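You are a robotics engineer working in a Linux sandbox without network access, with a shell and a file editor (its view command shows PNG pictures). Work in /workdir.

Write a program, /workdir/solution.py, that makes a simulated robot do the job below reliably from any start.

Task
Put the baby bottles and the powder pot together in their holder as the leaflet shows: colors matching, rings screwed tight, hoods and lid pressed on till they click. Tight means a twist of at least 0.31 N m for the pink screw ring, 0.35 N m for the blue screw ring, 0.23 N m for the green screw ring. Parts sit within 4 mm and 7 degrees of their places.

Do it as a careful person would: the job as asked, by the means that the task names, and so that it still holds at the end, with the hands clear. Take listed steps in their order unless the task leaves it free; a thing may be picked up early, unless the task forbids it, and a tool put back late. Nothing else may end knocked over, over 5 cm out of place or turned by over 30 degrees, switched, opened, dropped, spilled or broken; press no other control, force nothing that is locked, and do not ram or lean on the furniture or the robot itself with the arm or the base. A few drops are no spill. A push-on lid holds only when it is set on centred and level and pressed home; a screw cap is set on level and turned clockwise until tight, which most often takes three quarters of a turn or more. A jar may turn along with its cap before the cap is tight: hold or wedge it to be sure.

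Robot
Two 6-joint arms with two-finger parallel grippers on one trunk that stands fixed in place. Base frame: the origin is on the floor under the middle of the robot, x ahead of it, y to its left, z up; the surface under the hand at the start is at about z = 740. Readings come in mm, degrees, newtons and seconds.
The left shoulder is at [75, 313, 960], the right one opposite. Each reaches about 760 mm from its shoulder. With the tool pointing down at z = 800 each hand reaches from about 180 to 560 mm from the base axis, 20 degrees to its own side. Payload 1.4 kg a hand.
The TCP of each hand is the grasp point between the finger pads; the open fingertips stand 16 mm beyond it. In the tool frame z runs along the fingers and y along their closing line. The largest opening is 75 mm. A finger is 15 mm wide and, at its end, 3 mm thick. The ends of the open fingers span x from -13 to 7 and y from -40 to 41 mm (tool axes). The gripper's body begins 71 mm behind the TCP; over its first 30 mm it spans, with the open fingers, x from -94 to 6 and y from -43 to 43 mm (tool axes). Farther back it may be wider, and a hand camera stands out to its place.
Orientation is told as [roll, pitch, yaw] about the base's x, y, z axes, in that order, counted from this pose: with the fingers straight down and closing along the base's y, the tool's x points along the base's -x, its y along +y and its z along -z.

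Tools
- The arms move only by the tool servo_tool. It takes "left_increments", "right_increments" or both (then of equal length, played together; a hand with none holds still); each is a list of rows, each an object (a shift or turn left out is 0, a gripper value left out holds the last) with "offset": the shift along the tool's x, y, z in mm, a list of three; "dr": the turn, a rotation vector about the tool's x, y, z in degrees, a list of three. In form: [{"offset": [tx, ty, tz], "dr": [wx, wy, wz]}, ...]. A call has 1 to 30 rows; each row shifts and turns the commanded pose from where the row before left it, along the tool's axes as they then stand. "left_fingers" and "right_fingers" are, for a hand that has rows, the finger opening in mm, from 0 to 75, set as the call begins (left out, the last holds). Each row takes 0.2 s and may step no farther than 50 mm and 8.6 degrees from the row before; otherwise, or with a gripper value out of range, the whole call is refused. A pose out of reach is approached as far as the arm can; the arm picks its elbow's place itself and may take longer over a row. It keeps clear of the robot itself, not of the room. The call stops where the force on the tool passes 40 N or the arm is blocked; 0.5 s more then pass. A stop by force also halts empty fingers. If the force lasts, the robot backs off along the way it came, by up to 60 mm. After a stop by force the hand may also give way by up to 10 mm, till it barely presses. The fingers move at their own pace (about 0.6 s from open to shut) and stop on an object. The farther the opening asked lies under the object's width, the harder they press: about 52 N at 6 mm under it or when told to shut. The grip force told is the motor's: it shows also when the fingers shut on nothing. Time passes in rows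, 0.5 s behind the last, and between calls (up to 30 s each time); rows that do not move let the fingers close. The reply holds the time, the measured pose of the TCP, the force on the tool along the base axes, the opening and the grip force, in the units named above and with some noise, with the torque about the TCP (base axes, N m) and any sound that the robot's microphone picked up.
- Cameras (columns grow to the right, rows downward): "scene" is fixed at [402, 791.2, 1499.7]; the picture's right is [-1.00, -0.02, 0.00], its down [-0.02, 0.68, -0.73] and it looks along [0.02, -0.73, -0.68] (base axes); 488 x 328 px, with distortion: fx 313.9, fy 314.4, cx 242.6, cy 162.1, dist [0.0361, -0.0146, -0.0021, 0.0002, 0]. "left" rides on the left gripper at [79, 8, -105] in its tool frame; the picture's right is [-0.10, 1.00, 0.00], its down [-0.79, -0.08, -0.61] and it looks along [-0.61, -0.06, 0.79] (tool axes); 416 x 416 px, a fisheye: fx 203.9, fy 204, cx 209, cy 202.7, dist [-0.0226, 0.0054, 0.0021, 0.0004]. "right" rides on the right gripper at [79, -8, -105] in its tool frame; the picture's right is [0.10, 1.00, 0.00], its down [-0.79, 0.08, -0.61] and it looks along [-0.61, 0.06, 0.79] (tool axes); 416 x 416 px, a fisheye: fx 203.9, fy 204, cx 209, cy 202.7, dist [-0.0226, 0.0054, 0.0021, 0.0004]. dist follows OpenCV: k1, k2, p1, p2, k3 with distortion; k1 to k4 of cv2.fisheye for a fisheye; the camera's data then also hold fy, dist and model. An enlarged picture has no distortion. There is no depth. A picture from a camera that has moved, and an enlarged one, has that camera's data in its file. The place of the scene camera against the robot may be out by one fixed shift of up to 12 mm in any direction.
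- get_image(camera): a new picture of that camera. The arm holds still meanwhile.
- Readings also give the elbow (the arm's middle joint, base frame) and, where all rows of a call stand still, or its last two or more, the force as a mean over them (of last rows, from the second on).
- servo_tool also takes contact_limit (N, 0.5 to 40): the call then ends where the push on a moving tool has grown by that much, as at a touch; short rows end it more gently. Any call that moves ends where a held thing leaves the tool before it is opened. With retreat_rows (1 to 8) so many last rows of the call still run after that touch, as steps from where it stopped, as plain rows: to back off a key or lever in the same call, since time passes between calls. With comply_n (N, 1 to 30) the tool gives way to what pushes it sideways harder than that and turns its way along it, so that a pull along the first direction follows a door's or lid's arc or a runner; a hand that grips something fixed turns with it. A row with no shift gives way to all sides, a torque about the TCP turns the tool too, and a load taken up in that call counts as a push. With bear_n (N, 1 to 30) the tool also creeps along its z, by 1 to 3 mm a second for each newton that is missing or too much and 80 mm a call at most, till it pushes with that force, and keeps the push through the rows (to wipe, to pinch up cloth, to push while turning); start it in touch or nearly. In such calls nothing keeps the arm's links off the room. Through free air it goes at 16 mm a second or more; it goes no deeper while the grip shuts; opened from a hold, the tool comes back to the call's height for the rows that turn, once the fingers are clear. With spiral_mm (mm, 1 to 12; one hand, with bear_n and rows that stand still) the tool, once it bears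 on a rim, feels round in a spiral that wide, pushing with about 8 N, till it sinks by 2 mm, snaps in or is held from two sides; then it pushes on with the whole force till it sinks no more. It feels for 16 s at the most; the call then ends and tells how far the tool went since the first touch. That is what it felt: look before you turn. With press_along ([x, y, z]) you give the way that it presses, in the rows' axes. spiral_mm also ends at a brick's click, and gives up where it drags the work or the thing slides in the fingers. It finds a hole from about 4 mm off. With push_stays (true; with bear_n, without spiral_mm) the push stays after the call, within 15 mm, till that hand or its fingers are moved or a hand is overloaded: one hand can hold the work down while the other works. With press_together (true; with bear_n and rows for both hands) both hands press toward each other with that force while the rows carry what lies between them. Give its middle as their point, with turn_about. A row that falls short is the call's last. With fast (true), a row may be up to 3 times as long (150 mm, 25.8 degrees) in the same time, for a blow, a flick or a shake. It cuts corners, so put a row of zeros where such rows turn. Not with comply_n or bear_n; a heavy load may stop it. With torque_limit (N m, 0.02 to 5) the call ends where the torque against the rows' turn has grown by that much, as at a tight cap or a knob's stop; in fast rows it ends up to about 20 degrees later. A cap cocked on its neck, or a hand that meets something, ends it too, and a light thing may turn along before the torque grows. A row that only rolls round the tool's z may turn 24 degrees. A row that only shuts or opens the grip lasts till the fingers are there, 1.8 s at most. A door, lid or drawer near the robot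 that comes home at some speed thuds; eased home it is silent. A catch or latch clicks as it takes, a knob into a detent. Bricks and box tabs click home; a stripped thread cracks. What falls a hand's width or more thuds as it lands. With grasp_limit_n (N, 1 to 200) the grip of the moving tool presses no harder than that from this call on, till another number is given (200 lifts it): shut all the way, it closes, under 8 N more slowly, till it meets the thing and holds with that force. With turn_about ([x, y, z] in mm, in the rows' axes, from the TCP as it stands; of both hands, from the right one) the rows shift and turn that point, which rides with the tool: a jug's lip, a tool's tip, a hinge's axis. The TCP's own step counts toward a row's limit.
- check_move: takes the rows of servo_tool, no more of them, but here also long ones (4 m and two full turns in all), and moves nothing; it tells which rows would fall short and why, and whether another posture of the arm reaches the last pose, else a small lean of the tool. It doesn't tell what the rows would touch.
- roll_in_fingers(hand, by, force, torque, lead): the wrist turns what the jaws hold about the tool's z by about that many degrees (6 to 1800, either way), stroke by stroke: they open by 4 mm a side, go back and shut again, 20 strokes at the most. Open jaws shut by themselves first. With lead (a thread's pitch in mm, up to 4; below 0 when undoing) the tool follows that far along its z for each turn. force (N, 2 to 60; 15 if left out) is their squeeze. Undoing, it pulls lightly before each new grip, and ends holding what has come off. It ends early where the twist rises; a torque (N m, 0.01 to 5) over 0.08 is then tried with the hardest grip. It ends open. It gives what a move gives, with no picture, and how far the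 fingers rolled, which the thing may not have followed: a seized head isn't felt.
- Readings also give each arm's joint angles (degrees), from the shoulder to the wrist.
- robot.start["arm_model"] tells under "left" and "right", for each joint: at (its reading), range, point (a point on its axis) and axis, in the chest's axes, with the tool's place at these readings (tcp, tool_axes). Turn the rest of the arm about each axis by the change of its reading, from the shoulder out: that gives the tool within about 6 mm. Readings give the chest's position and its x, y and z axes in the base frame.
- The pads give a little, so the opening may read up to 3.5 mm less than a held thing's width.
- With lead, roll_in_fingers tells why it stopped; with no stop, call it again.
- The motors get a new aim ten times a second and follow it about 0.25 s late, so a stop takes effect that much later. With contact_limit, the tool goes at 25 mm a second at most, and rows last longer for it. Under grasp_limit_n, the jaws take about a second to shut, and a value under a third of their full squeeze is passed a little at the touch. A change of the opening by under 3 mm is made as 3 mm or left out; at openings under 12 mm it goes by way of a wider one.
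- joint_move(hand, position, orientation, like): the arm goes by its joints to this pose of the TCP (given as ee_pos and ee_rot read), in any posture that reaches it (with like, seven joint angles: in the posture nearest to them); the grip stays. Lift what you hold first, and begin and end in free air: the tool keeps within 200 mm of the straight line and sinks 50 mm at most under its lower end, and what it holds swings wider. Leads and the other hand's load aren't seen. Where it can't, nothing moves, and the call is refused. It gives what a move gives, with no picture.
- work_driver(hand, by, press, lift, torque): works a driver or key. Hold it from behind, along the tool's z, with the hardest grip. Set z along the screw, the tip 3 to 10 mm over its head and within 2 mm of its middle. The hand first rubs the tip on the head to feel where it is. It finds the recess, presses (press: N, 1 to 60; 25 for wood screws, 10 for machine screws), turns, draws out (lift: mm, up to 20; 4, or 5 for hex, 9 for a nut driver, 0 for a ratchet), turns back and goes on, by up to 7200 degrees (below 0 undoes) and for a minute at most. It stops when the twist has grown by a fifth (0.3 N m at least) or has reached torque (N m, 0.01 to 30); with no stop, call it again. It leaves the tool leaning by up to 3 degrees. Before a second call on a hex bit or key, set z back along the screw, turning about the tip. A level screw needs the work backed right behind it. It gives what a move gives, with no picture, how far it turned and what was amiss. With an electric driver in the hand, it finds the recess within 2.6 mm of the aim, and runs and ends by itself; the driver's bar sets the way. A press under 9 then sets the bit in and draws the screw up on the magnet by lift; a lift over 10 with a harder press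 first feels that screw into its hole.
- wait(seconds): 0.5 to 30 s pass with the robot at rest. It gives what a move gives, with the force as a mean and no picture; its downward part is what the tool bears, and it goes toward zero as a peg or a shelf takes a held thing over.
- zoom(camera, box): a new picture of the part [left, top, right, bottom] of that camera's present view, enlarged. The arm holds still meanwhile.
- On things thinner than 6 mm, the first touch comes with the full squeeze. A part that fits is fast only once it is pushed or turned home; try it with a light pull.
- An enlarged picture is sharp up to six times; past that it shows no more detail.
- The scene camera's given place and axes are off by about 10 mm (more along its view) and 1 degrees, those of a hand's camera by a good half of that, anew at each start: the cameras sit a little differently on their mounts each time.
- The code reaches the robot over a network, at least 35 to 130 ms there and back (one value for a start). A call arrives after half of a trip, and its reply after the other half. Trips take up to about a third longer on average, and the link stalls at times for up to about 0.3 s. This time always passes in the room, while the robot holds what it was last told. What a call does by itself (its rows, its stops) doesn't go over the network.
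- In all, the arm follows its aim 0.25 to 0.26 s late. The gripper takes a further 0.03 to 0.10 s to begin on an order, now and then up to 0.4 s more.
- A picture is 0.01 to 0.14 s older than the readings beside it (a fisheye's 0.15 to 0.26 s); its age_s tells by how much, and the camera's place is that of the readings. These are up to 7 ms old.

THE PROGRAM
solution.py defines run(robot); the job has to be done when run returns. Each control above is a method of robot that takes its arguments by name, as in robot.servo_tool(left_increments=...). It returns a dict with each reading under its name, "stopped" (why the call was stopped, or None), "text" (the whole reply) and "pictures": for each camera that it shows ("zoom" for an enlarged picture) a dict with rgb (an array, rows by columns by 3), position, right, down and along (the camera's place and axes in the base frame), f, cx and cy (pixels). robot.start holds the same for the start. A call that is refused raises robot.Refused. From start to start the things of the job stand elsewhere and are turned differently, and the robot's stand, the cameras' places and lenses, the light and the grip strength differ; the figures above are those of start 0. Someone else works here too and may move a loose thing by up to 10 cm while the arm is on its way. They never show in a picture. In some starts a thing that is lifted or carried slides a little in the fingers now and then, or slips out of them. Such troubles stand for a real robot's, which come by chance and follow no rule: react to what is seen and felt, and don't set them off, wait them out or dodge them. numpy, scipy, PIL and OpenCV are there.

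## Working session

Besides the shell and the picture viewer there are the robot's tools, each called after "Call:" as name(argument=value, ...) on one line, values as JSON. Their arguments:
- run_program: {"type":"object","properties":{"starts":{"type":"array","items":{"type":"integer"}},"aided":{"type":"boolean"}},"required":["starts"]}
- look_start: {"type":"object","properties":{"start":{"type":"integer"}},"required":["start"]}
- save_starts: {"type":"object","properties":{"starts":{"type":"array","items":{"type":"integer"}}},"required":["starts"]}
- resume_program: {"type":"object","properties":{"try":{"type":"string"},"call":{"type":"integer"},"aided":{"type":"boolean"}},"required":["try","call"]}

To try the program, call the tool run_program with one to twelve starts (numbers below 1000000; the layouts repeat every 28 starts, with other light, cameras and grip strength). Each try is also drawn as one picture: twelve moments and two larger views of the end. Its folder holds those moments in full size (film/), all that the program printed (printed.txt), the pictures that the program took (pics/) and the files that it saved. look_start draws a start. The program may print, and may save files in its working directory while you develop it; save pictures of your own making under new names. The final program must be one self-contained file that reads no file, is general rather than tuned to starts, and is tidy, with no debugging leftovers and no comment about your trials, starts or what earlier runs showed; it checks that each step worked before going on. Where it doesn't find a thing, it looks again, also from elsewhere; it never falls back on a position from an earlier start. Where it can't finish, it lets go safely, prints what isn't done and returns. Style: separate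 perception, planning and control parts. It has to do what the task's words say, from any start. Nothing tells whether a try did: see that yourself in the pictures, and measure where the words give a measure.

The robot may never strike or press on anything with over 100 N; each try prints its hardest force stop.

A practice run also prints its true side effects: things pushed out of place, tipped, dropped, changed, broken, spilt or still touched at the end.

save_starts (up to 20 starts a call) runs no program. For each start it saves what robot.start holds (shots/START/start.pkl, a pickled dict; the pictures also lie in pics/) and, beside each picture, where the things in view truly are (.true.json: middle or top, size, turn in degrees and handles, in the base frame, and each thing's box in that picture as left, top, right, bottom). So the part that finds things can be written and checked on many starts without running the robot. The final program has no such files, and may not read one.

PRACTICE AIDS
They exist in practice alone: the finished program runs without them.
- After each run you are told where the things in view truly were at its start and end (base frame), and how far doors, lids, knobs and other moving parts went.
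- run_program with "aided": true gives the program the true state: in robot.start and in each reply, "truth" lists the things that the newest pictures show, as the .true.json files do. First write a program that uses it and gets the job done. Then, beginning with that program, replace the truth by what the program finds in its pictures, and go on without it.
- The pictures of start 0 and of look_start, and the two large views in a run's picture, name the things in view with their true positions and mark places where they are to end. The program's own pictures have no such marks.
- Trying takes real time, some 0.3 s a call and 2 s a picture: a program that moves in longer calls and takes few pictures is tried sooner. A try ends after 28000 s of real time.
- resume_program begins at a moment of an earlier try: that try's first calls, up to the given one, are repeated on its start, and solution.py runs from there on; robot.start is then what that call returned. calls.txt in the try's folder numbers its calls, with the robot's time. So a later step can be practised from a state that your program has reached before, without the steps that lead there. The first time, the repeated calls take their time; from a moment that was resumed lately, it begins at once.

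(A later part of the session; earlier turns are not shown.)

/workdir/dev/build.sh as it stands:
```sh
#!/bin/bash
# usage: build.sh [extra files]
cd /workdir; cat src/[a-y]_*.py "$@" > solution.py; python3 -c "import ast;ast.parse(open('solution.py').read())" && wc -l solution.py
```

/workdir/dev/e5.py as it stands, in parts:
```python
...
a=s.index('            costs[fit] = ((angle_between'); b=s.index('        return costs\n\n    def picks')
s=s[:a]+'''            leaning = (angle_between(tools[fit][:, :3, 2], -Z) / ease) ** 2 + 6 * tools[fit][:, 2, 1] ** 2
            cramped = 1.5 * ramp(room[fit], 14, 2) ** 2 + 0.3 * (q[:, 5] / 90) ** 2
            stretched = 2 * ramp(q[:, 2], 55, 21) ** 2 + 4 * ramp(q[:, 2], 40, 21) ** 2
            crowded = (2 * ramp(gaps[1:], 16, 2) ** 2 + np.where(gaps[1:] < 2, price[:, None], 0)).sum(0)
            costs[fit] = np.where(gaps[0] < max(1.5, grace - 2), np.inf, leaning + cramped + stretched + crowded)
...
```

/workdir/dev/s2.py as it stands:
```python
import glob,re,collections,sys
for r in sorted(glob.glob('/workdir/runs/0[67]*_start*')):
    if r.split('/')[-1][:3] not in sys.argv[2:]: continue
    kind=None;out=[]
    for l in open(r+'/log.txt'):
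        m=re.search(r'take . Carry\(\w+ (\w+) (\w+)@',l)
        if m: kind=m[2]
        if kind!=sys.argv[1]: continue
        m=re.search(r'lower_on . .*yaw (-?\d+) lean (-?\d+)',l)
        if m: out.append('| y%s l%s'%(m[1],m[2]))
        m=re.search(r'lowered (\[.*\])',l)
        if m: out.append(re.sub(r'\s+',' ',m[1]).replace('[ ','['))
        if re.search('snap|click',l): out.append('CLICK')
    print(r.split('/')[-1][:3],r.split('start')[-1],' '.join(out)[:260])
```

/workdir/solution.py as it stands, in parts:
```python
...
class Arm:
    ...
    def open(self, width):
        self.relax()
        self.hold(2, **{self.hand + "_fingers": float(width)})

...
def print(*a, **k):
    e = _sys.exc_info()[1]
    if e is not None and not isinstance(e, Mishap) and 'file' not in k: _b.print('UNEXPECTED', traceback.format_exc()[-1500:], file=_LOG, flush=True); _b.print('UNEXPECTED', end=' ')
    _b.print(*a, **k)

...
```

```bash
cd /workdir; rm -rf src_075; cp -r src src_075; python3 dev/s2.py lid 075; for r in runs/075_start*; do echo -n "$(basename $r) mishaps $(grep -c MISHAP $r/log.txt) notdown $(grep -c 'is_down False' $r/log.txt) slideF $(grep -c 'SLIDE False' $r/log.txt) short $(grep -c SHORT $r/log.txt); "; done; echo; dev/build.sh; wc -l solution.py; python3 -m pyflakes solution.py 2>&1 | head; awk 'length>120' solution.py | wc -l; grep -nE "print\(|open\(|pickle|start [0-9]|TODO|debug" solution.py | cut -c1-160
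```

```text
075 113 | y-54 l-3 [-0.1 1.1 3.1] [-0.1 1.1 3.1] CLICK CLICK
075 118 | y0 l0 [-1.1 0.8 3.4] [-1.1 0.8 3.4] CLICK CLICK
075 120 | y-30 l-1 [0.4 -0.3 5.1] [0.4 -0.3 5.1] CLICK CLICK
075 121 | y39 l-1 [0.5 -0.8 4.1] [0.5 -0.8 4.1] CLICK CLICK
075 127 | y29 l-4 [-1.3 -2.5 6. ] [-1.3 -2.5 6. ] CLICK CLICK
075 131 | y-35 l-2 [-0.9 1.2 2.8] [-0.9 1.2 2.8] CLICK CLICK
075 138 | y29 l-4 [0.2 -0.8 3. ] [0.2 -0.8 3. ] CLICK CLICK
075 162 | y-35 l1 [-0.6 1.4 3.1] [-0.6 1.4 3.1] CLICK CLICK
075_start113 mishaps 0 notdown 1 slideF 0 short 0; 075_start118 mishaps 0 notdown 0 slideF 0 short 0; 075_start120 mishaps 0 notdown 1 slideF 0 short 0; 075_start121 mishaps 0 notdown 0 slideF 0 short 0; 075_start127 mishaps 0 notdown 2 slideF 0 short 0; 075_start131 mishaps 0 notdown 4 slideF 0 short 0; 075_start138 mishaps 0 notdown 6 slideF 0 short 0; 075_start162 mishaps 0 notdown 0 slideF 0 short 0; 
2881 solution.py
2881 solution.py
python3.13: No module named pyflakes
0
2098:    def open(self, width):
2119:            self.open(handling.opening)
2238:        print(f"{action.__name__.replace('_', ' ')}: {setback}")
2452:        arm.open(opening)
2489:        arm.open(SHAPES["teat"].soft + 1)
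2665:        arm.open(handling.opening)
2745:            helper.open(WIDEST)
2819:            print(f"{name}: {setback}")
2853:                arm.open(min(arm.opening + 14, WIDEST))
2875:        print("Not done: " + ", ".join(undone) if undone else "All parts are in their places, tight and clicked.")
```

View /workdir/runs/075_start162/film.png

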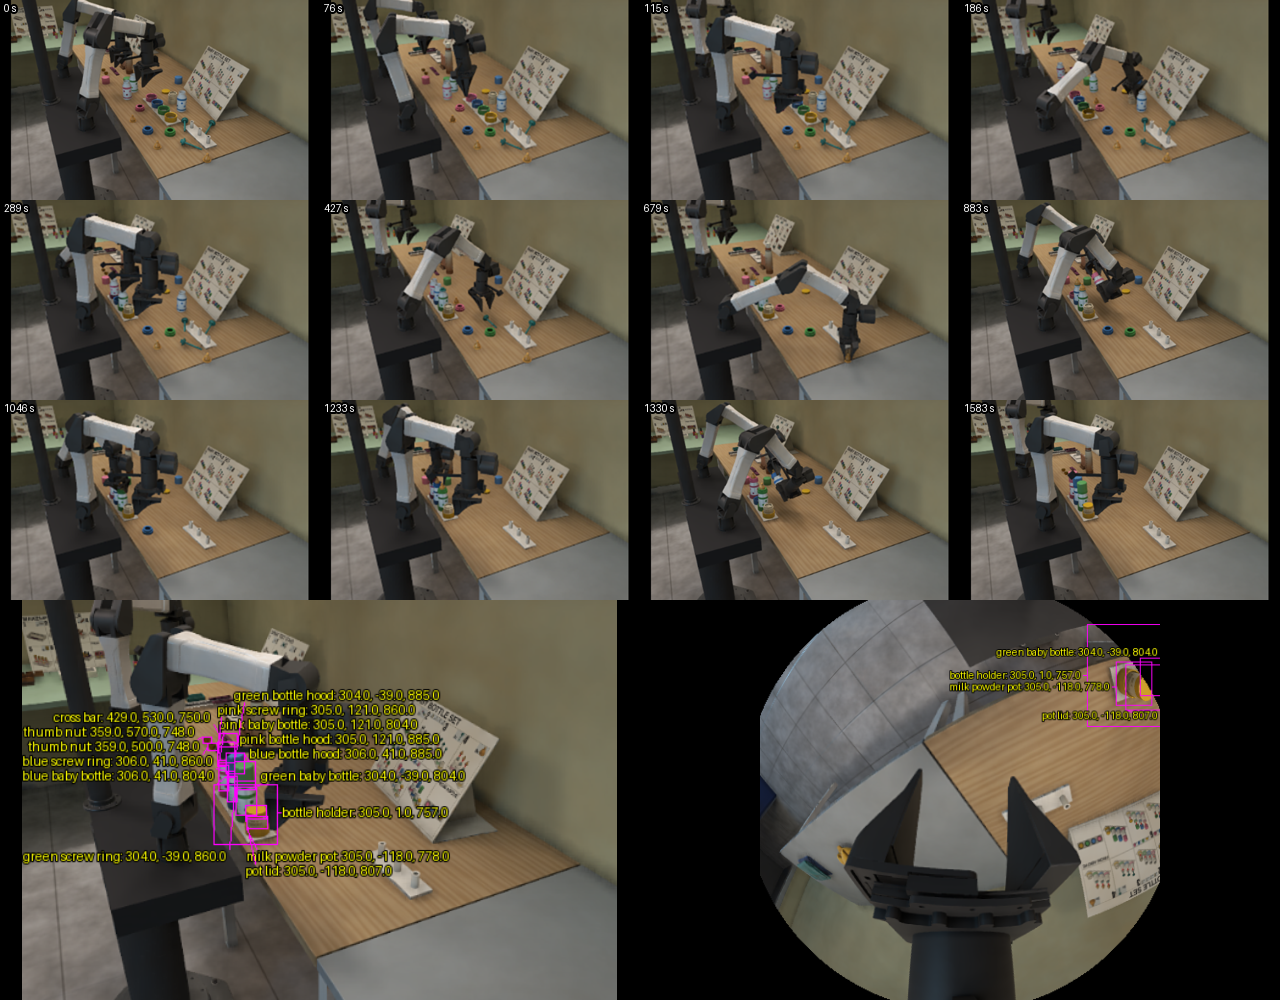

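```bash
cd /workdir; sed -n 1,40p solution.py; python3 - <<'E'
import ast,re,collections,tokenize
src=open('solution.py').read(); tree=ast.parse(src)
words=collections.Counter(t.string for t in tokenize.generate_tokens(open('solution.py').readline) if t.type==tokenize.NAME)
names=set()
for n in ast.walk(tree):
    if isinstance(n,(ast.FunctionDef,ast.ClassDef)): names.add(n.name)
    if isinstance(n,ast.Name) and isinstance(n.ctx,ast.Store): names.add(n.id)
    if isinstance(n,ast.Attribute) and isinstance(n.ctx,ast.Store): names.add(n.attr)
    if isinstance(n,ast.alias): names.add((n.asname or n.name).split('.')[0])
print('used once:',[n for n in names if words[n]<2])
print('truth' in src, 'aided' in src)
for t in tokenize.generate_tokens(open('solution.py').readline):
    if t.type==tokenize.COMMENT and '====' not in t.string and t.start[0]<1240: print(t.start[0],t.string[:130])
E
```

```text
"""Assembles a baby bottle set in its holder with two soft-jointed arms.

Sections: geometry, models, perception, planning, control and the job itself.
Lengths are in mm, angles in degrees, poses are 4 x 4 matrices in the base frame.
"""
import itertools
from collections import Counter
from contextlib import suppress
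from dataclasses import dataclass, replace

import cv2
import numpy as np
from scipy import ndimage
from scipy.linalg import block_diag
from scipy.optimize import least_squares
from scipy.spatial import ConvexHull
from scipy.spatial.transform import Rotation

# =============================================================================
# Geometry
# =============================================================================

X, Y, Z = np.eye(3)
TABLE = 740.0
SIDE = {"left": 1, "right": -1}
DOWN = np.diag([-1.0, 1.0, -1.0])

UPPER_ARM = 264.0
FOREARM = np.array([245.0, 0.0, 60.0])
WRIST_LINK = 74.0
WRIST_TO_TCP = np.array([44.0, 0.0, 166.3])
JOINT_MIN = np.array([-148.0, -88.0, 14.0, -88.0, 2.0, -118.0])
JOINT_MAX = np.array([173.0, 118.0, 175.0, 88.0, 178.0, 118.0])
# Degrees per N m by which a joint gives: unseen by its motor, and in all with the motor's soft control.
FLEX = np.array([0.06, 0.06, 0.07, 0.5, 0.5, 0.5])
GIVE = FLEX + np.degrees(1 / np.array([80.0, 80.0, 80.0, 10.0, 10.0, 10.0]))


def unit(v):
    v = np.asarray(v, float)
used once: ['__post_init__']
False False
20 # Geometry
34 # Degrees per N m by which a joint gives: unseen by its motor, and in all with the motor's soft control.
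220 # Models of the parts and of the gripper
247 # colours bleed, so that a part looks a little wider than it is
324 # A feeder is a bottle with its vent, teat and ring on, once the ring is screwed down.
348 # how far over a teat's foot the fingertips come to rest on its rim
353 # The leaflet's order, and how high over its well's floor each part ends.
435 # One finger in tool axes, with y counted outward from its pad. The edges are those that its camera sees.
457 # Sections of a finger as (z, lowest x, thickness).
481 # Perception: pictures, colours and the fitting of shapes
484 # Hue and its tolerance, and the saturations at which a colour begins and ends. They are measured in
485 # log-chroma about grey, after the table's wood has been brought to its usual tint.
780 # Perception: where the hands and their cameras truly are
900 # Perception: finding the parts
903 # The ways in which a part rests: the tilt of its axis and the height of its origin over the table.
1111 # Perception: what else stands on the table
1230 # Perception: close looks and things that have moved
1233 # The radius and the height of a ring on each kind of part that shows its colour from above.
```

```bash
cd /workdir; for r in 131 138 127; do grep -E "take . Carry|is_down False|lowered" runs/075_start$r/log.txt | grep -B1 -A1 "is_down False" | grep -vE "is_down|^--" | cut -c1-150; done; sed -n 1,119p src/f_room.py
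```

```text
 322.1 #190  take L Carry(left teal vent@[449.8 -80.6 757.2]/81 lean 48 -> seat [260.  15. 863.] lean -33 cost 3.2)
 362.1 #213        lowered [ 0.3 -1.8  5.3]
 434.3 #246  take L Carry(left teal vent@[ 387.9 -104.   757.2]/81 lean 48 -> seat [259. -66. 862.] lean -33 cost 3.2)
 479.6 #272        lowered [-4.7 -0.6  7.5]
 492.7 #284        lowered [-2.1 -2.   5.8]
 507.6 #297        lowered [-6.7 -6.9 12.1]
 217.8 #116  take L Carry(left cream pot@[659.7 211.2 790. ]/0 lean 30 -> seat [363. 181. 798.] lean 30 cost 3.8)
 260.1 #140        lowered [ 6.4 -3.5 27. ]
 276.8 #141        lowered [ 7.3 -2.8 26.2]
 973.9 #559  take R Carry(right blue ring@[ 477.7 -359.7  755. ]/0 lean 10 -> seat [364.  22. 864.] lean 10 cost 0.9)
1005.4 #580        lowered [ 0.9  1.9 13. ]
1022.2 #581        lowered [ 1.   2.  12.4]
1217.9 #683  take L Carry(left green ring@[571.8 110.  755. ]/0 lean -2 -> seat [363. 102. 864.] lean -2 cost 1.4)
1253.1 #705        lowered [ 4.2 -2.9 14.5]
1269.9 #706        lowered [ 3.8 -3.8 15.2]
 731.8 #423  take R Carry(right green ring@[ 374.6 -462.6  755. ]/0 lean 10 -> seat [361.  39. 864.] lean 10 cost 1.1)
 761.6 #442        lowered [ 0.7  2.  12.9]
 778.6 #443        lowered [ 1.1  1.8 12.7]


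# =============================================================================
# Perception: what else stands on the table
# =============================================================================

POST_HEIGHT, POST_RADIUS, POST_PITCH = 45.0, 9.0, 68.5
STAND_HALF = (95.0, 30.0)


class Room:
    """A map of heights. Space is empty where the pictures show the bare table or the floor through it."""
    CELL = 5.0
    ORIGIN = np.array([50.0, -850.0, TABLE])
    SIZE = (180, 340, 72)

    def __init__(self, pictures, parts):
        self.ground = self.ORIGIN + self.CELL * np.moveaxis(np.indices(self.SIZE[:2] + (1,)), 0, -1)[:, :, 0]
        views = [picture.open_view(parts) for picture in pictures]
        woods = [ndimage.binary_erosion(picture.colour("wood") > 0.5) for picture in pictures]
        hits, looks = self.votes(pictures, [np.logical_and(woods, views), views])
        labels, _ = ndimage.label(ndimage.binary_opening(hits >= np.maximum(2, 0.4 * looks), iterations=2))
        self.wood = labels == np.bincount(labels[labels > 0]).argmax()
        table = cv2.convexHull(np.argwhere(self.wood)[:, ::-1].astype(np.int32))
        table = cv2.fillConvexPoly(np.zeros(self.SIZE[:2], np.uint8), table, 1) > 0
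        inner, bare = ndimage.binary_erosion(table, iterations=4), ndimage.binary_erosion(self.wood, iterations=3)
        clear, telling = [], []
        for picture, wood, view in zip(pictures, woods, views):
            pixels = picture.grid(1)
            behind = self.cells(picture.on_level(pixels, TABLE))[:2]
            beside = ~inner[behind] & (picture.rays(pixels)[..., 2] < -0.6) & (picture.colour("grey") > 0.5)
            clear.append(view & (wood | beside))
            telling.append(view & bare[behind])
        self.heights = self.carve(pictures, views, clear, telling)
        self.posts = self.find_posts(pictures, [picture.open_view() for picture in pictures])
        self.wood |= table & np.any([self.under(part, 25.0) for part in parts], 0)
        self.forget(parts)

    def cells(self, points):
        index = np.clip(np.round((points - self.ORIGIN) / self.CELL), 0, np.array(self.SIZE) - 1).astype(int)
        return tuple(np.moveaxis(index, -1, 0))

    def votes(self, pictures, masks, height=0.0, where=True):
        """For each list of masks, one mask a picture: on how many of them each cell lies at a height."""
        rows, columns = np.nonzero(np.broadcast_to(where, self.SIZE[:2]))
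        points = self.ground[rows, columns] + height * Z
        counts = np.zeros((len(masks),) + self.SIZE[:2], int)
        for picture, *own in zip(pictures, *masks):
            pixels = picture.pixels(points)
            shown = picture.lens.covers(pixels) & (length(points - picture.eye) < 750)
            u, v = np.round(pixels[shown]).astype(int).T
            counts[:, rows[shown], columns[shown]] += np.array([mask[v, u] for mask in own])
        return counts

    def carve(self, pictures, views, clear, telling):
        """A column is solid up to where it is first seen through, or as high as it hides bare table."""
        hiding = np.logical_and(telling, np.logical_not(clear))
        heights, base, solid = np.zeros(self.SIZE[:2]), True, True
        for height in np.arange(0.0, self.CELL * self.SIZE[2] - 60, 8.0):
            hits, looks, hides, tells = self.votes(pictures, [clear, views, hiding, telling], height, base)
            thinnest = np.ones(2 * [int(max(2, height / 30))])
            solid = ndimage.binary_opening(solid & (hits < np.maximum(2, 0.3 * looks)) & (hits < looks), thinnest)
            tall = ndimage.binary_opening((hides > 0.8 * tells) & (tells > 1), thinnest)
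            heights[solid | tall] = 1.1 * height + 4.0
            base = heights > 0
        return base * ndimage.grey_dilation(ndimage.grey_closing(heights, (4, 4)), (2, 2))

    def find_posts(self, pictures, views):
        """The three hollow posts of the vents' stand, told by their dark mouths; none if they don't show."""
        low = np.kron(ndimage.binary_dilation((self.heights > 0) & (self.heights < 150), iterations=2), np.ones((2, 2)))
        index = np.argwhere(low)
        points = self.ORIGIN + np.c_[(index - 0.5) * self.CELL / 2, np.full(len(index), POST_HEIGHT)]
        darkness, looks = np.zeros((2,) + low.shape)
        for picture, view in zip(pictures, views):
            light, pixels = np.log(picture.rgb.mean(-1) + 5), picture.pixels(points)
            shown = picture.lens.covers(pixels) & (length(points - picture.eye) < 500)
            u, v = np.round(pixels[shown]).astype(int).T
            darkness[tuple(index[shown].T)] += ((cv2.GaussianBlur(light, (0, 0), 3.0) - light) * view)[v, u]
            looks[tuple(index[shown].T)] += view[v, u]
        darkness = ndimage.grey_dilation(darkness / (looks + 1), (2, 2))
        steps = POST_PITCH * direction(np.arange(0.0, 180.0, 2.0))[:, None] * [[-1], [0], [1]]
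        middles = np.argsort(-darkness[tuple(index.T)])[:400]
        trios = np.round(index[middles, None, None] + steps[..., :2] * 2 / self.CELL).astype(int)
        scores = ndimage.map_coordinates(darkness, np.moveaxis(trios, -1, 0), order=0)
        best = np.unravel_index(np.sqrt(np.maximum(scores, 0)).sum(-1).argmax(), scores.shape[:2])
        return points[middles[best[0]]] + steps[best[1]] if np.median(scores[best]) > 0.15 else np.zeros((0, 3))

    def under(self, part, margin):
        """The cells over which a part lies."""
        spine = apply(part.pose, np.linspace(0, part.shape.height, 12)[:, None] * Z)
        radius = 8.0 if part.kind == "vent" and part.axis[2] < 0.9 else part.shape.reach
        return length(flat(self.ground[:, :, None] - spine)).min(-1) < radius + margin

    def forget(self, parts):
        """Takes out of the map what is known to be parts of the set."""
        for part in parts:
            self.heights[self.under(part, 6.0)] = 0.0
        stand = self.stand_distance(self.ground)
        self.heights[stand < 22] = 0.0
        filled = self.CELL * np.arange(self.SIZE[2]) < self.heights[..., None] - 5.0
        self.distances = (self.CELL * ndimage.distance_transform_edt(~filled) - self.CELL / 2).astype(np.float32)
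        self.bare = self.CELL * ndimage.distance_transform_edt(self.wood & (self.heights == 0) & (stand > 0))

    def stand_distance(self, points):
        distance = np.full(points.shape[:-1], 99.0)
        if len(self.posts):
            near = length(points - self.posts[1]) < 170
            x, y, z = ((points[near] - self.posts[1]) @ about(2, heading(self.posts[2] - self.posts[0]))).T
            plate = np.c_[np.abs(x) - STAND_HALF[0], np.abs(y) - STAND_HALF[1], z + POST_HEIGHT - PLATE]
            posts = np.c_[np.hypot(np.minimum(np.abs(x), np.abs(np.abs(x) - POST_PITCH)), y) - POST_RADIUS, z - 2]
            distance[near] = np.minimum(length(np.maximum(plate, 0)), length(np.maximum(posts, 0)))
        return distance

    def distance(self, points):
        return np.minimum(self.distances[self.cells(points)], self.stand_distance(points))

    def space(self, points):
        """How far the bare table reaches round each point."""
        return self.bare[self.cells(points)[:2]]
```

Call:
run_program(starts=[300,301,302,303,304,305,306,307])

```text
start 300: the program ran to its end; ended at 1607 s after 926 calls; force stops 0; side effects: none; picture: runs/076_start300/film.png
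truly, at the start (base frame, mm): bottle holder middle [393.0, -203.0, 757.0], turned -89.0 degrees; pink baby bottle middle [376.0, 174.0, 796.0], turned -142.0 degrees; vent tube middle [565.0, -282.0, 752.0], turned -114.0 degrees; rubber teat middle [244.0, -109.0, 758.0], turned 109.0 degrees; blue baby bottle middle [345.0, 16.0, 796.0], turned -98.0 degrees; vent tube middle [441.0, -524.0, 756.0], turned -123.0 degrees; rubber teat middle [389.0, -434.0, 758.0], turned 12.0 degrees; green baby bottle middle [290.0, 112.0, 796.0], turned -101.0 degrees; vent tube middle [564.0, -497.0, 752.0], turned -172.0 degrees; rubber teat middle [321.0, -574.0, 758.0], turned -122.0 degrees; milk powder pot middle [515.0, -174.0, 770.0], turned 19.0 degrees; pink screw ring middle [595.0, -593.0, 751.0], turned 151.0 degrees; pink bottle hood middle [523.0, 172.0, 762.0], turned -131.0 degrees; blue screw ring middle [308.0, -444.0, 751.0], turned 37.0 degrees; blue bottle hood middle [266.0, 12.0, 762.0], turned -115.0 degrees; green screw ring middle [272.0, -333.0, 751.0], turned 86.0 degrees
truly, at the end (base frame, mm): bottle holder middle [392.0, -203.0, 757.0], turned -89.0 degrees; pink baby bottle middle [391.0, -84.0, 804.0], turned -86.0 degrees; rubber teat middle [392.0, -85.0, 883.0], turned 161.0 degrees; blue baby bottle middle [392.0, -164.0, 804.0], turned -118.0 degrees; green baby bottle middle [394.0, -245.0, 804.0], turned -63.0 degrees; rubber teat middle [393.0, -246.0, 883.0], turned -84.0 degrees; milk powder pot middle [394.0, -323.0, 778.0], turned 17.0 degrees; pink screw ring middle [391.0, -84.0, 860.0], turned -44.0 degrees; pink bottle hood middle [391.0, -84.0, 885.0], turned -147.0 degrees; blue screw ring middle [392.0, -164.0,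 860.0], turned 170.0 degrees; blue bottle hood middle [392.0, -164.0, 885.0], turned -115.0 degrees; green screw ring middle [394.0, -245.0, 860.0], turned -132.0 degrees; green bottle hood middle [394.0, -245.0, 885.0], turned 5.0 degrees; pot lid middle [394.0, -323.0, 807.0], turned 119.0 degrees; cocoa spray button middle [469.0, 400.0, 952.0], slid to -0.0 (shut 0.0, open 4.0); thumb nut middle [309.0, 450.0, 748.0], turned 180.0 degrees
truly, parts that move: cocoa spray button slides from 0 (shut) to 4 (open) mm: -0 at the start, -0 to -0 on the way, -0 at the end
amber teat: it is not where it was seen before
pink feeder: it slipped out of the fingers
All parts are in their places, tight and clicked.

start 301: the program ran to its end; ended at 1844 s after 1076 calls; force stops 0; side effects: none; picture: runs/076_start301/film.png
truly, at the start (base frame, mm): bottle holder middle [511.0, -101.0, 757.0], turned 2.0 degrees; pink baby bottle middle [445.0, 72.0, 796.0], turned -97.0 degrees; vent tube middle [566.0, -277.0, 756.0], turned -93.0 degrees; rubber teat middle [370.0, 8.0, 758.0], turned 5.0 degrees; blue baby bottle middle [605.0, 149.0, 796.0], turned -158.0 degrees; vent tube middle [479.0, -413.0, 752.0], turned 178.0 degrees; rubber teat middle [457.0, -204.0, 758.0], turned -54.0 degrees; green baby bottle middle [560.0, 288.0, 796.0], turned 83.0 degrees; rubber teat middle [695.0, -375.0, 758.0], turned -64.0 degrees; milk powder pot middle [407.0, 209.0, 770.0], turned 61.0 degrees; pink screw ring middle [723.0, -256.0, 751.0], turned -42.0 degrees; pink bottle hood middle [325.0, 166.0, 762.0], turned 87.0 degrees; blue screw ring middle [384.0, -367.0, 751.0], turned 96.0 degrees; blue bottle hood middle [467.0, 291.0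, 762.0], turned -99.0 degrees; green screw ring middle [517.0, 12.0, 751.0], turned -1.0 degrees; green bottle hood middle [363.0, 390.0, 762.0], turned 4.0 degrees
truly, at the end (base frame, mm): bottle holder middle [356.0, 17.0, 757.0], turned 88.0 degrees; pink baby bottle middle [457.0, -164.0, 796.0], turned 98.0 degrees; rubber teat middle [355.0, -24.0, 883.0], turned -14.0 degrees; blue baby bottle middle [356.0, -23.0, 804.0], turned 178.0 degrees; vent tube middle [479.0, -413.0, 752.0], turned 178.0 degrees; rubber teat middle [423.0, -270.0, 758.0], turned -18.0 degrees; green baby bottle middle [504.0, 157.0, 796.0], turned 95.0 degrees; vent tube middle [745.0, -102.0, 760.0], turned -79.0 degrees; rubber teat middle [695.0, -375.0, 758.0], turned -64.0 degrees; milk powder pot middle [360.0, 138.0, 778.0], turned 47.0 degrees; pink screw ring middle [723.0, -256.0, 751.0], turned -42.0 degrees; pink bottle hood middle [374.0, 291.0, 762.0], turned 123.0 degrees; blue screw ring middle [356.0, -23.0, 860.0], turned -162.0 degrees; blue bottle hood middle [356.0, -23.0, 885.0], turned -104.0 degrees; green screw ring middle [517.0, 12.0, 751.0], turned -1.0 degrees; green bottle hood middle [363.0, 390.0, 762.0], turned 4.0 degrees
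holder: it slipped out of the fingers
pink bottle: the pink well is not where it was seen before
pink bottle: the pink well is not where it was seen before
green bottle: it slipped out of the fingers
green bottle: it does not sit right
pink bottle: it does not sit right
pink bottle: the pink well is not where it was seen before
green bottle: the hand does not get to it
green bottle: the green well is not where it was seen before
pink bottle: the pink well is not where it was seen before
green bottle: the green well is not where it was seen before
yellow lid: it does not sit right
Not done: yellow lid (not found), pink hood, green hood, teal vent, green ring, amber teat, pink ring, teal vent, amber teat, pink bottle, green bottle

start 302: the program ran to its end; ended at 1627 s after 915 calls; force stops 0; side effects: none; picture: runs/076_start302/film.png
truly, at the start (base frame, mm): bottle holder middle [484.0, -130.0, 757.0], turned -90.0 degrees; pink baby bottle middle [371.0, 84.0, 796.0], turned 84.0 degrees; vent tube middle [516.0, -335.0, 755.0], turned 148.0 degrees; rubber teat middle [475.0, -582.0, 758.0], turned -109.0 degrees; blue baby bottle middle [587.0, -181.0, 796.0], turned 116.0 degrees; vent tube middle [462.0, -481.0, 752.0], turned -137.0 degrees; rubber teat middle [328.0, -417.0, 758.0], turned -46.0 degrees; green baby bottle middle [440.0, 159.0, 796.0], turned 165.0 degrees; vent tube middle [614.0, -403.0, 752.0], turned 139.0 degrees; rubber teat middle [308.0, -167.0, 758.0], turned 30.0 degrees; milk powder pot middle [587.0, -81.0, 770.0], turned 123.0 degrees; pink screw ring middle [386.0, -73.0, 751.0], turned -59.0 degrees; pink bottle hood middle [318.0, 356.0, 762.0], turned -135.0 degrees; blue screw ring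 middle [338.0, -289.0, 751.0], turned -172.0 degrees; blue bottle hood middle [752.0, 145.0, 762.0], turned 129.0 degrees; green screw ring middle [427.0, -349.0, 751.0], turned 117.0 degrees
truly, at the end (base frame, mm): bottle holder middle [306.0, 2.0, 757.0], turned -90.0 degrees; pink baby bottle middle [308.0, 122.0, 804.0], turned 173.0 degrees; blue baby bottle middle [307.0, 41.0, 804.0], turned -87.0 degrees; rubber teat middle [307.0, 42.0, 883.0], turned 105.0 degrees; green baby bottle middle [307.0, -39.0, 804.0], turned -129.0 degrees; milk powder pot middle [307.0, -119.0, 778.0], turned 141.0 degrees; pink screw ring middle [308.0, 122.0, 860.0], turned 149.0 degrees; pink bottle hood middle [308.0, 122.0, 885.0], turned -135.0 degrees; blue screw ring middle [307.0, 41.0, 860.0], turned 95.0 degrees; blue bottle hood middle [307.0, 41.0, 885.0], turned 130.0 degrees; green screw ring middle [307.0, -39.0, 860.0], turned -66.0 degrees; green bottle hood middle [307.0, -39.0, 885.0], turned -71.0 degrees; pot lid middle [307.0, -119.0, 807.0], turned 44.0 degrees; cocoa spray button middle [519.0, 450.0, 952.0], slid to -0.0 (shut 0.0, open 4.0); cocoa spray collar middle [519.0, 450.0, 937.0], turned to 0.0 degrees (shut 0.0, open 35.0); cross bar middle [429.0, 530.0, 750.0], turned -90.0 degrees
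truly, parts that move: cocoa spray button slides from 0 (shut) to 4 (open) mm: -0 at the start, -0 to -0 on the way, -0 at the end; cocoa spray collar turns from 0 (shut) to 35 (open) degrees: 0 at the start, 0 to 0 on the way, 0 at the end
amber teat: the fingers did not get hold of it
All parts are in their places, tight and clicked.

start 303: the program ran to its end; ended at 1428 s after 831 calls; force stops 0; side effects: none; picture: runs/076_start303/film.png
truly, at the start (base frame, mm): bottle holder middle [485.0, -55.0, 757.0], turned -92.0 degrees; pink baby bottle middle [321.0, 38.0, 796.0], turned 5.0 degrees; vent tube middle [325.0, -73.0, 752.0], turned -119.0 degrees; rubber teat middle [382.0, -80.0, 758.0], turned -13.0 degrees; blue baby bottle middle [550.0, 411.0, 796.0], turned -53.0 degrees; vent tube middle [622.0, -250.0, 800.0], turned -128.0 degrees; rubber teat middle [300.0, -130.0, 758.0], turned 126.0 degrees; green baby bottle middle [599.0, 293.0, 796.0], turned -6.0 degrees; vent tube middle [681.0, -328.0, 752.0], turned -145.0 degrees; rubber teat middle [327.0, -415.0, 758.0], turned 86.0 degrees; milk powder pot middle [495.0, 231.0, 770.0], turned 68.0 degrees; pink screw ring middle [424.0, -275.0, 751.0], turned -72.0 degrees; pink bottle hood middle [342.0, 383.0, 762.0], turned -126.0 degrees; blue screw ring middle [297.0, -284.0, 751.0], turned 90.0 degrees; blue bottle hood middle [363.0, 239.0, 762.0], turned -87.0 degrees; green screw ring middle [587.0, -156.0, 751.0], turned -77.0 degrees
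truly, at the end (base frame, mm): bottle holder middle [383.0, 20.0, 757.0], turned -50.0 degrees; pink baby bottle middle [305.0, 113.0, 804.0], turned 118.0 degrees; blue baby bottle middle [358.0, 51.0, 804.0], turned 86.0 degrees; rubber teat middle [357.0, 52.0, 883.0], turned -101.0 degrees; green baby bottle middle [407.0, -11.0, 804.0], turned 0.0 degrees; milk powder pot middle [461.0, -72.0, 778.0], turned 53.0 degrees; pink screw ring middle [305.0, 113.0, 860.0], turned -166.0 degrees; pink bottle hood middle [305.0, 113.0, 885.0], turned -125.0 degrees; blue screw ring middle [358.0, 51.0, 860.0], turned -19.0 degrees; blue bottle hood middle [358.0, 51.0, 885.0], turned -81.0 degrees; green screw ring middle [407.0, -11.0, 860.0], turned 29.0 degrees; green bottle hood middle [407.0, -11.0, 885.0], turned 2.0 degrees; pot lid middle [461.0, -72.0, 807.0], turned 15.0 degrees; cocoa spray button middle [519.0, 550.0, 952.0], slid to -0.0 (shut 0.0, open 4.0); cocoa spray collar middle [519.0, 550.0, 937.0], turned to 0.0 degrees (shut 0.0, open 35.0); thumb nut middle [359.0, 600.0, 748.0], turned 180.0 degrees
truly, parts that move: cocoa spray button slides from 0 (shut) to 4 (open) mm: -0 at the start, -0 to -0 on the way, -0 at the end; cocoa spray collar turns from 0 (shut) to 35 (open) degrees: 0 at the start, 0 to 0 on the way, 0 at the end
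All parts are in their places, tight and clicked.

start 304: the program ran to its end; ended at 1781 s after 1047 calls; force stops 1, the hardest at 42 N; side effects: none; picture: runs/076_start304/film.png
truly, at the start (base frame, mm): bottle holder middle [534.0, 120.0, 757.0], turned -90.0 degrees; pink baby bottle middle [779.0, 335.0, 796.0], turned -55.0 degrees; vent tube middle [653.0, -117.0, 752.0], turned 0.0 degrees; rubber teat middle [681.0, 39.0, 758.0], turned -45.0 degrees; blue baby bottle middle [656.0, 176.0, 796.0], turned 80.0 degrees; vent tube middle [321.0, 3.0, 752.0], turned 1.0 degrees; rubber teat middle [427.0, -194.0, 758.0], turned -89.0 degrees; green baby bottle middle [391.0, 217.0, 796.0], turned 128.0 degrees; vent tube middle [370.0, -297.0, 752.0], turned 60.0 degrees; rubber teat middle [435.0, 22.0, 758.0], turned -179.0 degrees; milk powder pot middle [577.0, 542.0, 770.0], turned 78.0 degrees; pink screw ring middle [389.0, 112.0, 751.0], turned -74.0 degrees; pink bottle hood middle [501.0, 371.0, 762.0], turned -69.0 degrees; blue screw ring middle [510.0, -272.0, 751.0], turned 171.0 degrees; blue bottle hood middle [628.0, 320.0, 762.0], turned -152.0 degrees; green screw ring middle [410.0, -85.0, 751.0], turned -174.0 degrees
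truly, at the end (base frame, mm): bottle holder middle [347.0, 21.0, 757.0], turned -90.0 degrees; pink baby bottle middle [348.0, 140.0, 804.0], turned 33.0 degrees; blue baby bottle middle [348.0, 61.0, 804.0], turned -150.0 degrees; green baby bottle middle [348.0, -20.0, 804.0], turned 133.0 degrees; rubber teat middle [348.0, 63.0, 883.0], turned -53.0 degrees; milk powder pot middle [349.0, -100.0, 778.0], turned 77.0 degrees; pink screw ring middle [348.0, 140.0, 860.0], turned 122.0 degrees; pink bottle hood middle [348.0, 140.0, 885.0], turned -66.0 degrees; blue screw ring middle [348.0, 61.0, 860.0], turned 73.0 degrees; blue bottle hood middle [348.0, 61.0, 885.0], turned 173.0 degrees; green screw ring middle [348.0, -20.0, 860.0], turned -66.0 degrees; green bottle hood middle [348.0, -20.0, 885.0], turned 80.0 degrees; pot lid middle [349.0, -100.0, 807.0], turned 13.0 degrees; cocoa spray button middle [569.0, 700.0, 952.0], slid to -0.0 (shut 0.0, open 4.0); cocoa spray collar middle [569.0, 700.0, 937.0], turned to 0.0 degrees (shut 0.0, open 35.0); thumb nut middle [409.0, 750.0, 748.0], turned 180.0 degrees
truly, parts that move: cocoa spray button slides from 0 (shut) to 4 (open) mm: -0 at the start, -0 to -0 on the way, -0 at the end; cocoa spray collar turns from 0 (shut) to 35 (open) degrees: 0 at the start, 0 to 0 on the way, 0 at the end
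blue hood: it does not click
blue hood: it does not click
blue hood: it does not sit right
All parts are in their places, tight and clicked.

start 305: the program ran to its end; ended at 1536 s after 862 calls; force stops 0; side effects: none; picture: runs/076_start305/film.png
truly, at the start (base frame, mm): bottle holder middle [601.0, -162.0, 757.0], turned 79.0 degrees; pink baby bottle middle [477.0, 239.0, 796.0], turned 0.0 degrees; vent tube middle [473.0, -136.0, 752.0], turned -97.0 degrees; rubber teat middle [402.0, -352.0, 758.0], turned -93.0 degrees; blue baby bottle middle [460.0, -48.0, 796.0], turned 16.0 degrees; vent tube middle [647.0, -383.0, 752.0], turned 176.0 degrees; rubber teat middle [348.0, -155.0, 758.0], turned -12.0 degrees; green baby bottle middle [370.0, 344.0, 796.0], turned 171.0 degrees; vent tube middle [437.0, -328.0, 752.0], turned 90.0 degrees; rubber teat middle [489.0, -269.0, 758.0], turned -154.0 degrees; milk powder pot middle [515.0, 82.0, 770.0], turned 49.0 degrees; pink screw ring middle [411.0, -424.0, 751.0], turned -71.0 degrees; pink bottle hood middle [472.0, 328.0, 762.0], turned -139.0 degrees; blue screw ring middle [453.0, -512.0, 751.0], turned 143.0 degrees; blue bottle hood middle [372.0, 218.0, 762.0], turned -130.0 degrees; green screw ring middle [491.0, -420.0, 751.0], turned -169.0 degrees
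truly, at the end (base frame, mm): bottle holder middle [345.0, 18.0, 757.0], turned 90.0 degrees; pink baby bottle middle [346.0, -102.0, 804.0], turned 19.0 degrees; blue baby bottle middle [345.0, -23.0, 804.0], turned 3.0 degrees; rubber teat middle [345.0, -24.0, 883.0], turned -3.0 degrees; green baby bottle middle [346.0, 58.0, 804.0], turned -115.0 degrees; milk powder pot middle [345.0, 137.0, 778.0], turned 49.0 degrees; pink screw ring middle [346.0, -102.0, 860.0], turned 56.0 degrees; pink bottle hood middle [346.0, -102.0, 885.0], turned 172.0 degrees; blue screw ring middle [345.0, -23.0, 860.0], turned -88.0 degrees; blue bottle hood middle [345.0, -23.0, 885.0], turned -175.0 degrees; green screw ring middle [346.0, 58.0, 860.0], turned 62.0 degrees; green bottle hood middle [346.0, 58.0, 885.0], turned -121.0 degrees; pot lid middle [345.0, 137.0, 807.0], turned 82.0 degrees; thumb nut middle [409.0, 500.0, 748.0], turned 180.0 degrees; thumb nut middle [409.0, 570.0, 748.0], turned 180.0 degrees; cocoa spray button middle [569.0, 450.0, 952.0], slid to -0.0 (shut 0.0, open 4.0)
truly, parts that move: cocoa spray button slides from 0 (shut) to 4 (open) mm: -0 at the start, -0 to -0 on the way, -0 at the end
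amber teat: it is not where it was seen before
All parts are in their places, tight and clicked.

start 306: the program ran to its end; ended at 1699 s after 908 calls; force stops 0; side effects: none; picture: runs/076_start306/film.png
truly, at the start (base frame, mm): bottle holder middle [545.0, -78.0, 757.0], turned 7.0 degrees; pink baby bottle middle [655.0, 376.0, 796.0], turned -15.0 degrees; vent tube middle [621.0, -215.0, 756.0], turned 178.0 degrees; rubber teat middle [341.0, -65.0, 758.0], turned 24.0 degrees; blue baby bottle middle [480.0, 153.0, 796.0], turned -48.0 degrees; vent tube middle [499.0, -197.0, 752.0], turned -146.0 degrees; rubber teat middle [600.0, -428.0, 758.0], turned -121.0 degrees; green baby bottle middle [416.0, 402.0, 796.0], turned 17.0 degrees; vent tube middle [661.0, -337.0, 752.0], turned 150.0 degrees; rubber teat middle [365.0, -193.0, 758.0], turned 139.0 degrees; milk powder pot middle [658.0, 213.0, 770.0], turned 176.0 degrees; pink screw ring middle [331.0, 15.0, 751.0], turned 20.0 degrees; pink bottle hood middle [482.0, 276.0, 762.0], turned -71.0 degrees; blue screw ring middle [478.0, -358.0, 751.0], turned -30.0 degrees; blue bottle hood middle [460.0, 486.0, 762.0], turned -106.0 degrees; green screw ring middle [571.0, 112.0, 751.0], turned -89.0 degrees
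truly, at the end (base frame, mm): bottle holder middle [365.0, 42.0, 757.0], turned 90.0 degrees; pink baby bottle middle [366.0, -78.0, 804.0], turned 0.0 degrees; blue baby bottle middle [366.0, 2.0, 804.0], turned 129.0 degrees; green baby bottle middle [365.0, 81.0, 804.0], turned 83.0 degrees; rubber teat middle [366.0, 3.0, 883.0], turned -91.0 degrees; milk powder pot middle [366.0, 161.0, 778.0], turned 177.0 degrees; pink screw ring middle [366.0, -78.0, 860.0], turned 149.0 degrees; pink bottle hood middle [366.0, -78.0, 885.0], turned 22.0 degrees; blue screw ring middle [366.0, 2.0, 860.0], turned -102.0 degrees; blue bottle hood middle [366.0, 2.0, 885.0], turned -117.0 degrees; green screw ring middle [365.0, 81.0, 860.0], turned 85.0 degrees; green bottle hood middle [365.0, 81.0, 885.0], turned 21.0 degrees; pot lid middle [366.0, 161.0, 807.0], turned -74.0 degrees; thumb nut middle [409.0, 650.0, 748.0], turned 180.0 degrees; cocoa spray button middle [569.0, 600.0, 952.0], slid to -0.0 (shut 0.0, open 4.0); cocoa spray collar middle [569.0, 600.0, 937.0], turned to 0.0 degrees (shut 0.0, open 35.0)
truly, parts that move: cocoa spray button slides from 0 (shut) to 4 (open) mm: -0 at the start, -0 to -0 on the way, -0 at the end; cocoa spray collar turns from 0 (shut) to 35 (open) degrees: 0 at the start, 0 to 0 on the way, 0 at the end
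pink hood: it does not sit right
All parts are in their places, tight and clicked.

start 307: the program ran to its end; ended at 1703 s after 946 calls; force stops 0; side effects: none; picture: runs/076_start307/film.png
truly, at the start (base frame, mm): bottle holder middle [535.0, -148.0, 757.0], turned -91.0 degrees; pink baby bottle middle [661.0, -96.0, 796.0], turned 139.0 degrees; vent tube middle [386.0, -173.0, 752.0], turned 92.0 degrees; rubber teat middle [657.0, -314.0, 758.0], turned 37.0 degrees; blue baby bottle middle [678.0, -200.0, 796.0], turned 130.0 degrees; vent tube middle [418.0, -383.0, 752.0], turned -70.0 degrees; rubber teat middle [705.0, -459.0, 758.0], turned 91.0 degrees; green baby bottle middle [354.0, -51.0, 796.0], turned 104.0 degrees; vent tube middle [629.0, -560.0, 752.0], turned -66.0 degrees; rubber teat middle [410.0, -543.0, 758.0], turned -89.0 degrees; milk powder pot middle [388.0, 201.0, 770.0], turned -57.0 degrees; pink screw ring middle [442.0, -37.0, 751.0], turned -102.0 degrees; pink bottle hood middle [375.0, 109.0, 762.0], turned 41.0 degrees; blue screw ring middle [460.0, -429.0, 751.0], turned 57.0 degrees; blue bottle hood middle [596.0, 290.0, 762.0], turned -84.0 degrees; green screw ring middle [313.0, -275.0, 751.0], turned 2.0 degrees
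truly, at the end (base frame, mm): bottle holder middle [444.0, -84.0, 757.0], turned -59.0 degrees; pink baby bottle middle [381.0, 17.0, 804.0], turned 145.0 degrees; blue baby bottle middle [422.0, -50.0, 804.0], turned 153.0 degrees; rubber teat middle [422.0, -51.0, 883.0], turned 74.0 degrees; green baby bottle middle [465.0, -120.0, 804.0], turned 124.0 degrees; milk powder pot middle [507.0, -187.0, 778.0], turned -55.0 degrees; pink screw ring middle [381.0, 17.0, 860.0], turned 43.0 degrees; pink bottle hood middle [381.0, 17.0, 885.0], turned 16.0 degrees; blue screw ring middle [422.0, -50.0, 860.0], turned -160.0 degrees; blue bottle hood middle [422.0, -50.0, 885.0], turned -97.0 degrees; green screw ring middle [465.0, -120.0, 860.0], turned 129.0 degrees; green bottle hood middle [465.0, -120.0, 885.0], turned -80.0 degrees; pot lid middle [507.0, -187.0, 807.0], turned -158.0 degrees; cross bar middle [479.0, 530.0, 750.0], turned -90.0 degrees; cocoa spray middle [569.0, 450.0, 835.0], turned -90.0 degrees; skin pad middle [569.0, 570.0, 793.0], turned -90.0 degrees
teal vent: it is not where it was seen before
All parts are in their places, tight and clicked.
```

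View /workdir/runs/076_start301/film.png

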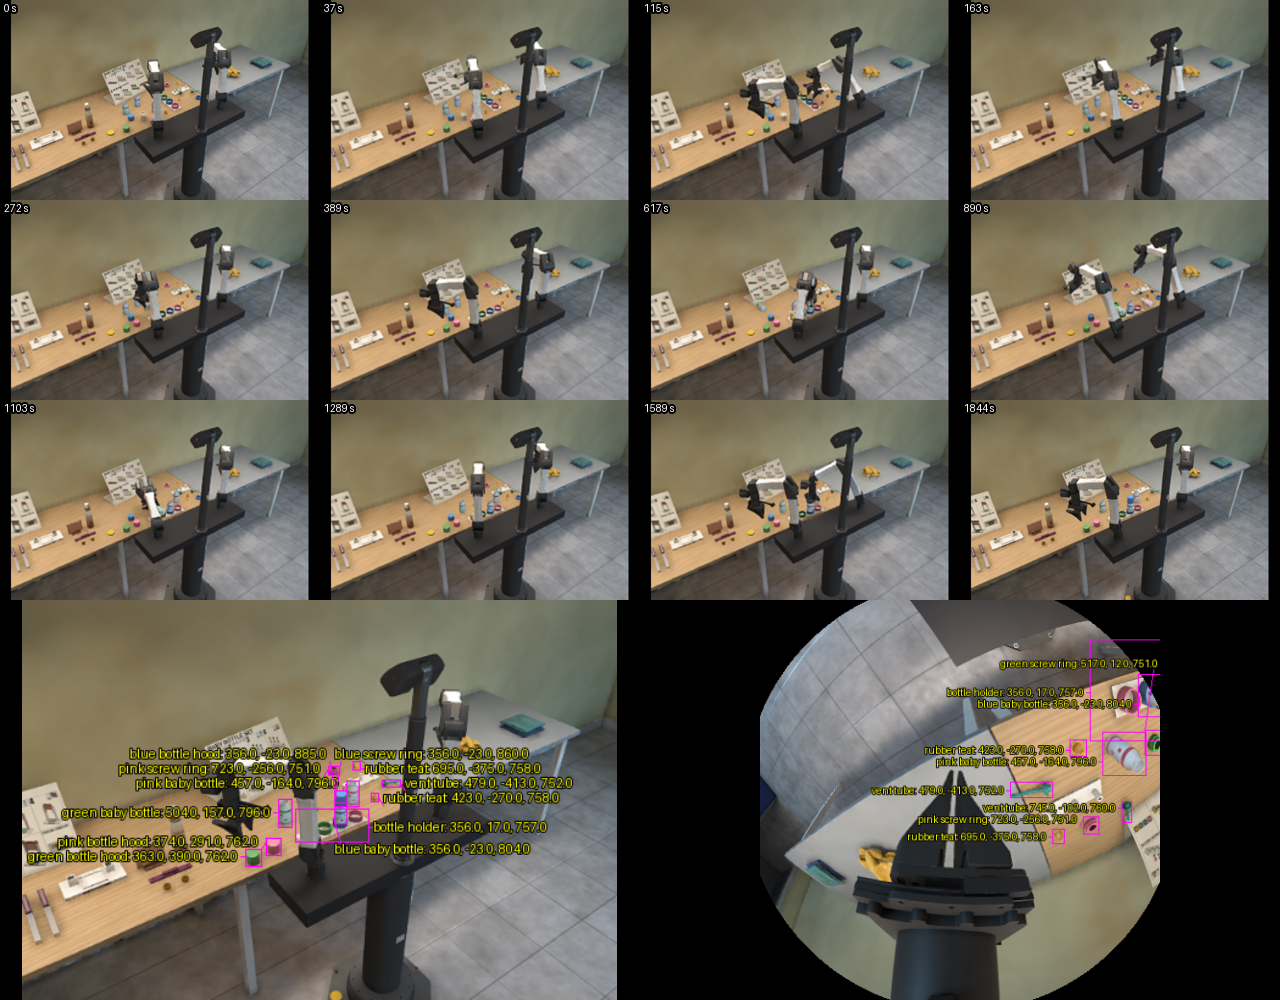

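```bash
cd /workdir; cp solution.py bak/solution_076.py; ls runs/076_start301; ls runs/076_start301/pics | grep png | tr '\n' ' ' | cut -c1-1700; echo; sed -n 36,110p runs/076_start301/calls.txt | cut -c1-130
```

```text
calls.txt
film
film.png
pics
printed.txt
solution.py
000_left.png 000_right.png 000_scene.png 005_zoom.png 006_zoom.png 009_zoom.png 010_zoom.png 012_left.png 013_right.png 015_left.png 016_right.png 019_left.png 020_right.png 023_left.png 024_right.png 027_left.png 028_right.png 030_left.png 031_right.png 034_left.png 035_right.png 038_left.png 039_right.png 041_left.png 042_right.png 045_left.png 046_right.png 053_right.png 054_zoom.png 068_right.png 069_zoom.png 079_right.png 080_zoom.png 096_left.png 097_right.png 099_left.png 1005_right.png 1006_zoom.png 100_right.png 1013_zoom.png 1015_zoom.png 1019_zoom.png 1033_right.png 1034_zoom.png 1035_zoom.png 1037_zoom.png 1039_zoom.png 103_left.png 1047_zoom.png 104_right.png 1052_left.png 1053_zoom.png 1059_left.png 1060_zoom.png 1061_zoom.png 1063_left.png 1064_zoom.png 1065_zoom.png 1067_zoom.png 1069_zoom.png 106_left.png 1078_zoom.png 107_right.png 1084_left.png 1085_right.png 1087_left.png 1088_right.png 1091_left.png 1092_right.png 1094_left.png 1095_right.png 1097_left.png 1098_right.png 1100_left.png 1101_right.png 1103_left.png 1104_right.png 1106_left.png 1107_right.png 1109_left.png 110_left.png 1110_right.png 1112_left.png 1113_right.png 1116_left.png 1117_zoom.png 111_right.png 1123_left.png 1124_zoom.png 1125_zoom.png 1127_zoom.png 1129_zoom.png 113_left.png 114_right.png 117_left.png 118_right.png 120_left.png 121_right.png 124_left.png 125_right.png 127_left.png 128_right.png 132_left.png 133_zoom.png 140_left.png 141_zoom.png 151_left.png 152_zoom.png 159_left.png 170_left.png 171_zoom.png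 177_left.png 179_zoom.png 180_zoom.png 182_left.png 183_zoom.png 184_zoom.png 186_zoom.png 188_zoom.png 195_zoom.png 198_left.png 199_zoom.png 207_left.png 208_zoom.png 20

36 40.4 s get_image
37 44.1 s servo_tool
38 44.2 s get_image
39 44.3 s get_image
40 75.2 s joint_move
41 77.6 s servo_tool
42 78.4 s joint_move
43 81.8 s servo_tool
44 82.0 s get_image
45 82.4 s zoom
46 84.6 s servo_tool
47 86.6 s servo_tool
48 87.6 s servo_tool
49 89.6 s servo_tool
50 90.5 s joint_move
51 91.9 s servo_tool
52 93.7 s servo_tool
53 94.6 s joint_move
54 96.2 s servo_tool
55 99.9 s servo_tool
56 100.0 s get_image
57 100.5 s zoom
58 101.5 s servo_tool
59 103.1 s servo_tool
60 104.3 s servo_tool
61 106.0 s servo_tool
62 108.0 s joint_move
63 114.7 s servo_tool
64 115.6 s servo_tool
65 115.7 s get_image
66 116.3 s zoom
67 118.5 s servo_tool
68 120.6 s servo_tool
69 122.2 s servo_tool
70 124.2 s servo_tool
71 126.3 s servo_tool
72 127.1 s joint_move
73 127.9 s servo_tool
74 129.6 s servo_tool
75 130.4 s joint_move
76 134.0 s servo_tool
77 134.8 s joint_move
78 137.1 s servo_tool
79 137.2 s get_image
80 137.3 s get_image
81 141.3 s servo_tool
82 141.4 s get_image
83 141.5 s get_image
84 144.3 s servo_tool
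85 144.5 s get_image
86 144.6 s get_image
87 148.2 s servo_tool
88 148.4 s get_image
89 148.5 s get_image
90 153.9 s servo_tool
91 154.1 s get_image
92 154.2 s get_image
93 158.2 s servo_tool
94 158.3 s get_image
95 158.5 s get_image
96 162.5 s servo_tool
97 162.6 s get_image
98 162.8 s get_image
99 168.4 s servo_tool
100 168.5 s get_image
101 168.6 s get_image
102 172.3 s servo_tool
103 172.4 s get_image
104 172.5 s get_image
105 175.4 s servo_tool
106 175.5 s get_image
107 175.6 s get_image
108 197.2 s servo_tool
109 199.7 s servo_tool
110 199.8 s get_image
```

```bash
cd /workdir; cat > dev/pm.py <<'E'
import sys,glob,cv2,numpy as np
run=sys.argv[1]; size=int(sys.argv[2]); cols=int(sys.argv[3]); ims=[]
for n in sys.argv[4:]:
    f=glob.glob(f'/workdir/runs/{run}/pics/{int(n):03d}_*.png')[0]; im=cv2.resize(cv2.imread(f),(size,size),interpolation=cv2.INTER_AREA); cv2.putText(im,f.split('/')[-1][:-4],(4,14),0,0.5,(0,255,255)); ims.append(im)
while len(ims)%cols: ims.append(0*ims[0])
cv2.imwrite('/workdir/view/a.png',np.vstack([np.hstack(ims[i:i+cols]) for i in range(0,len(ims),cols)]))
E
ls runs/076_start301/pics | grep png | sort -n | sed -n 68,135p | sed 's/.png//;s/_zoom/z/;s/_left/l/;s/_right/r/' | tr '\n' ' '; python3 dev/pm.py 076_start301 390 4 79 80 100 107 120 124 132 159 177 180 182 186
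```

```text
184z 186z 188z 195z 198l 199z 207l 208z 209z 211l 212z 213z 215l 216z 217z 219l 220z 221z 234l 235r 238l 239r 241l 242r 244l 245r 247l 248r 250l 251r 254l 255r 257l 258r 260l 261r 263l 264r 268r 269z 276r 277z 278z 280r 281z 282z 285r 286z 287z 289r 290z 291z 304l 305r 307l 308r 310l 311r 313l 314r 316l 317r 320l 321r 323l 324r 326l 327r 
```

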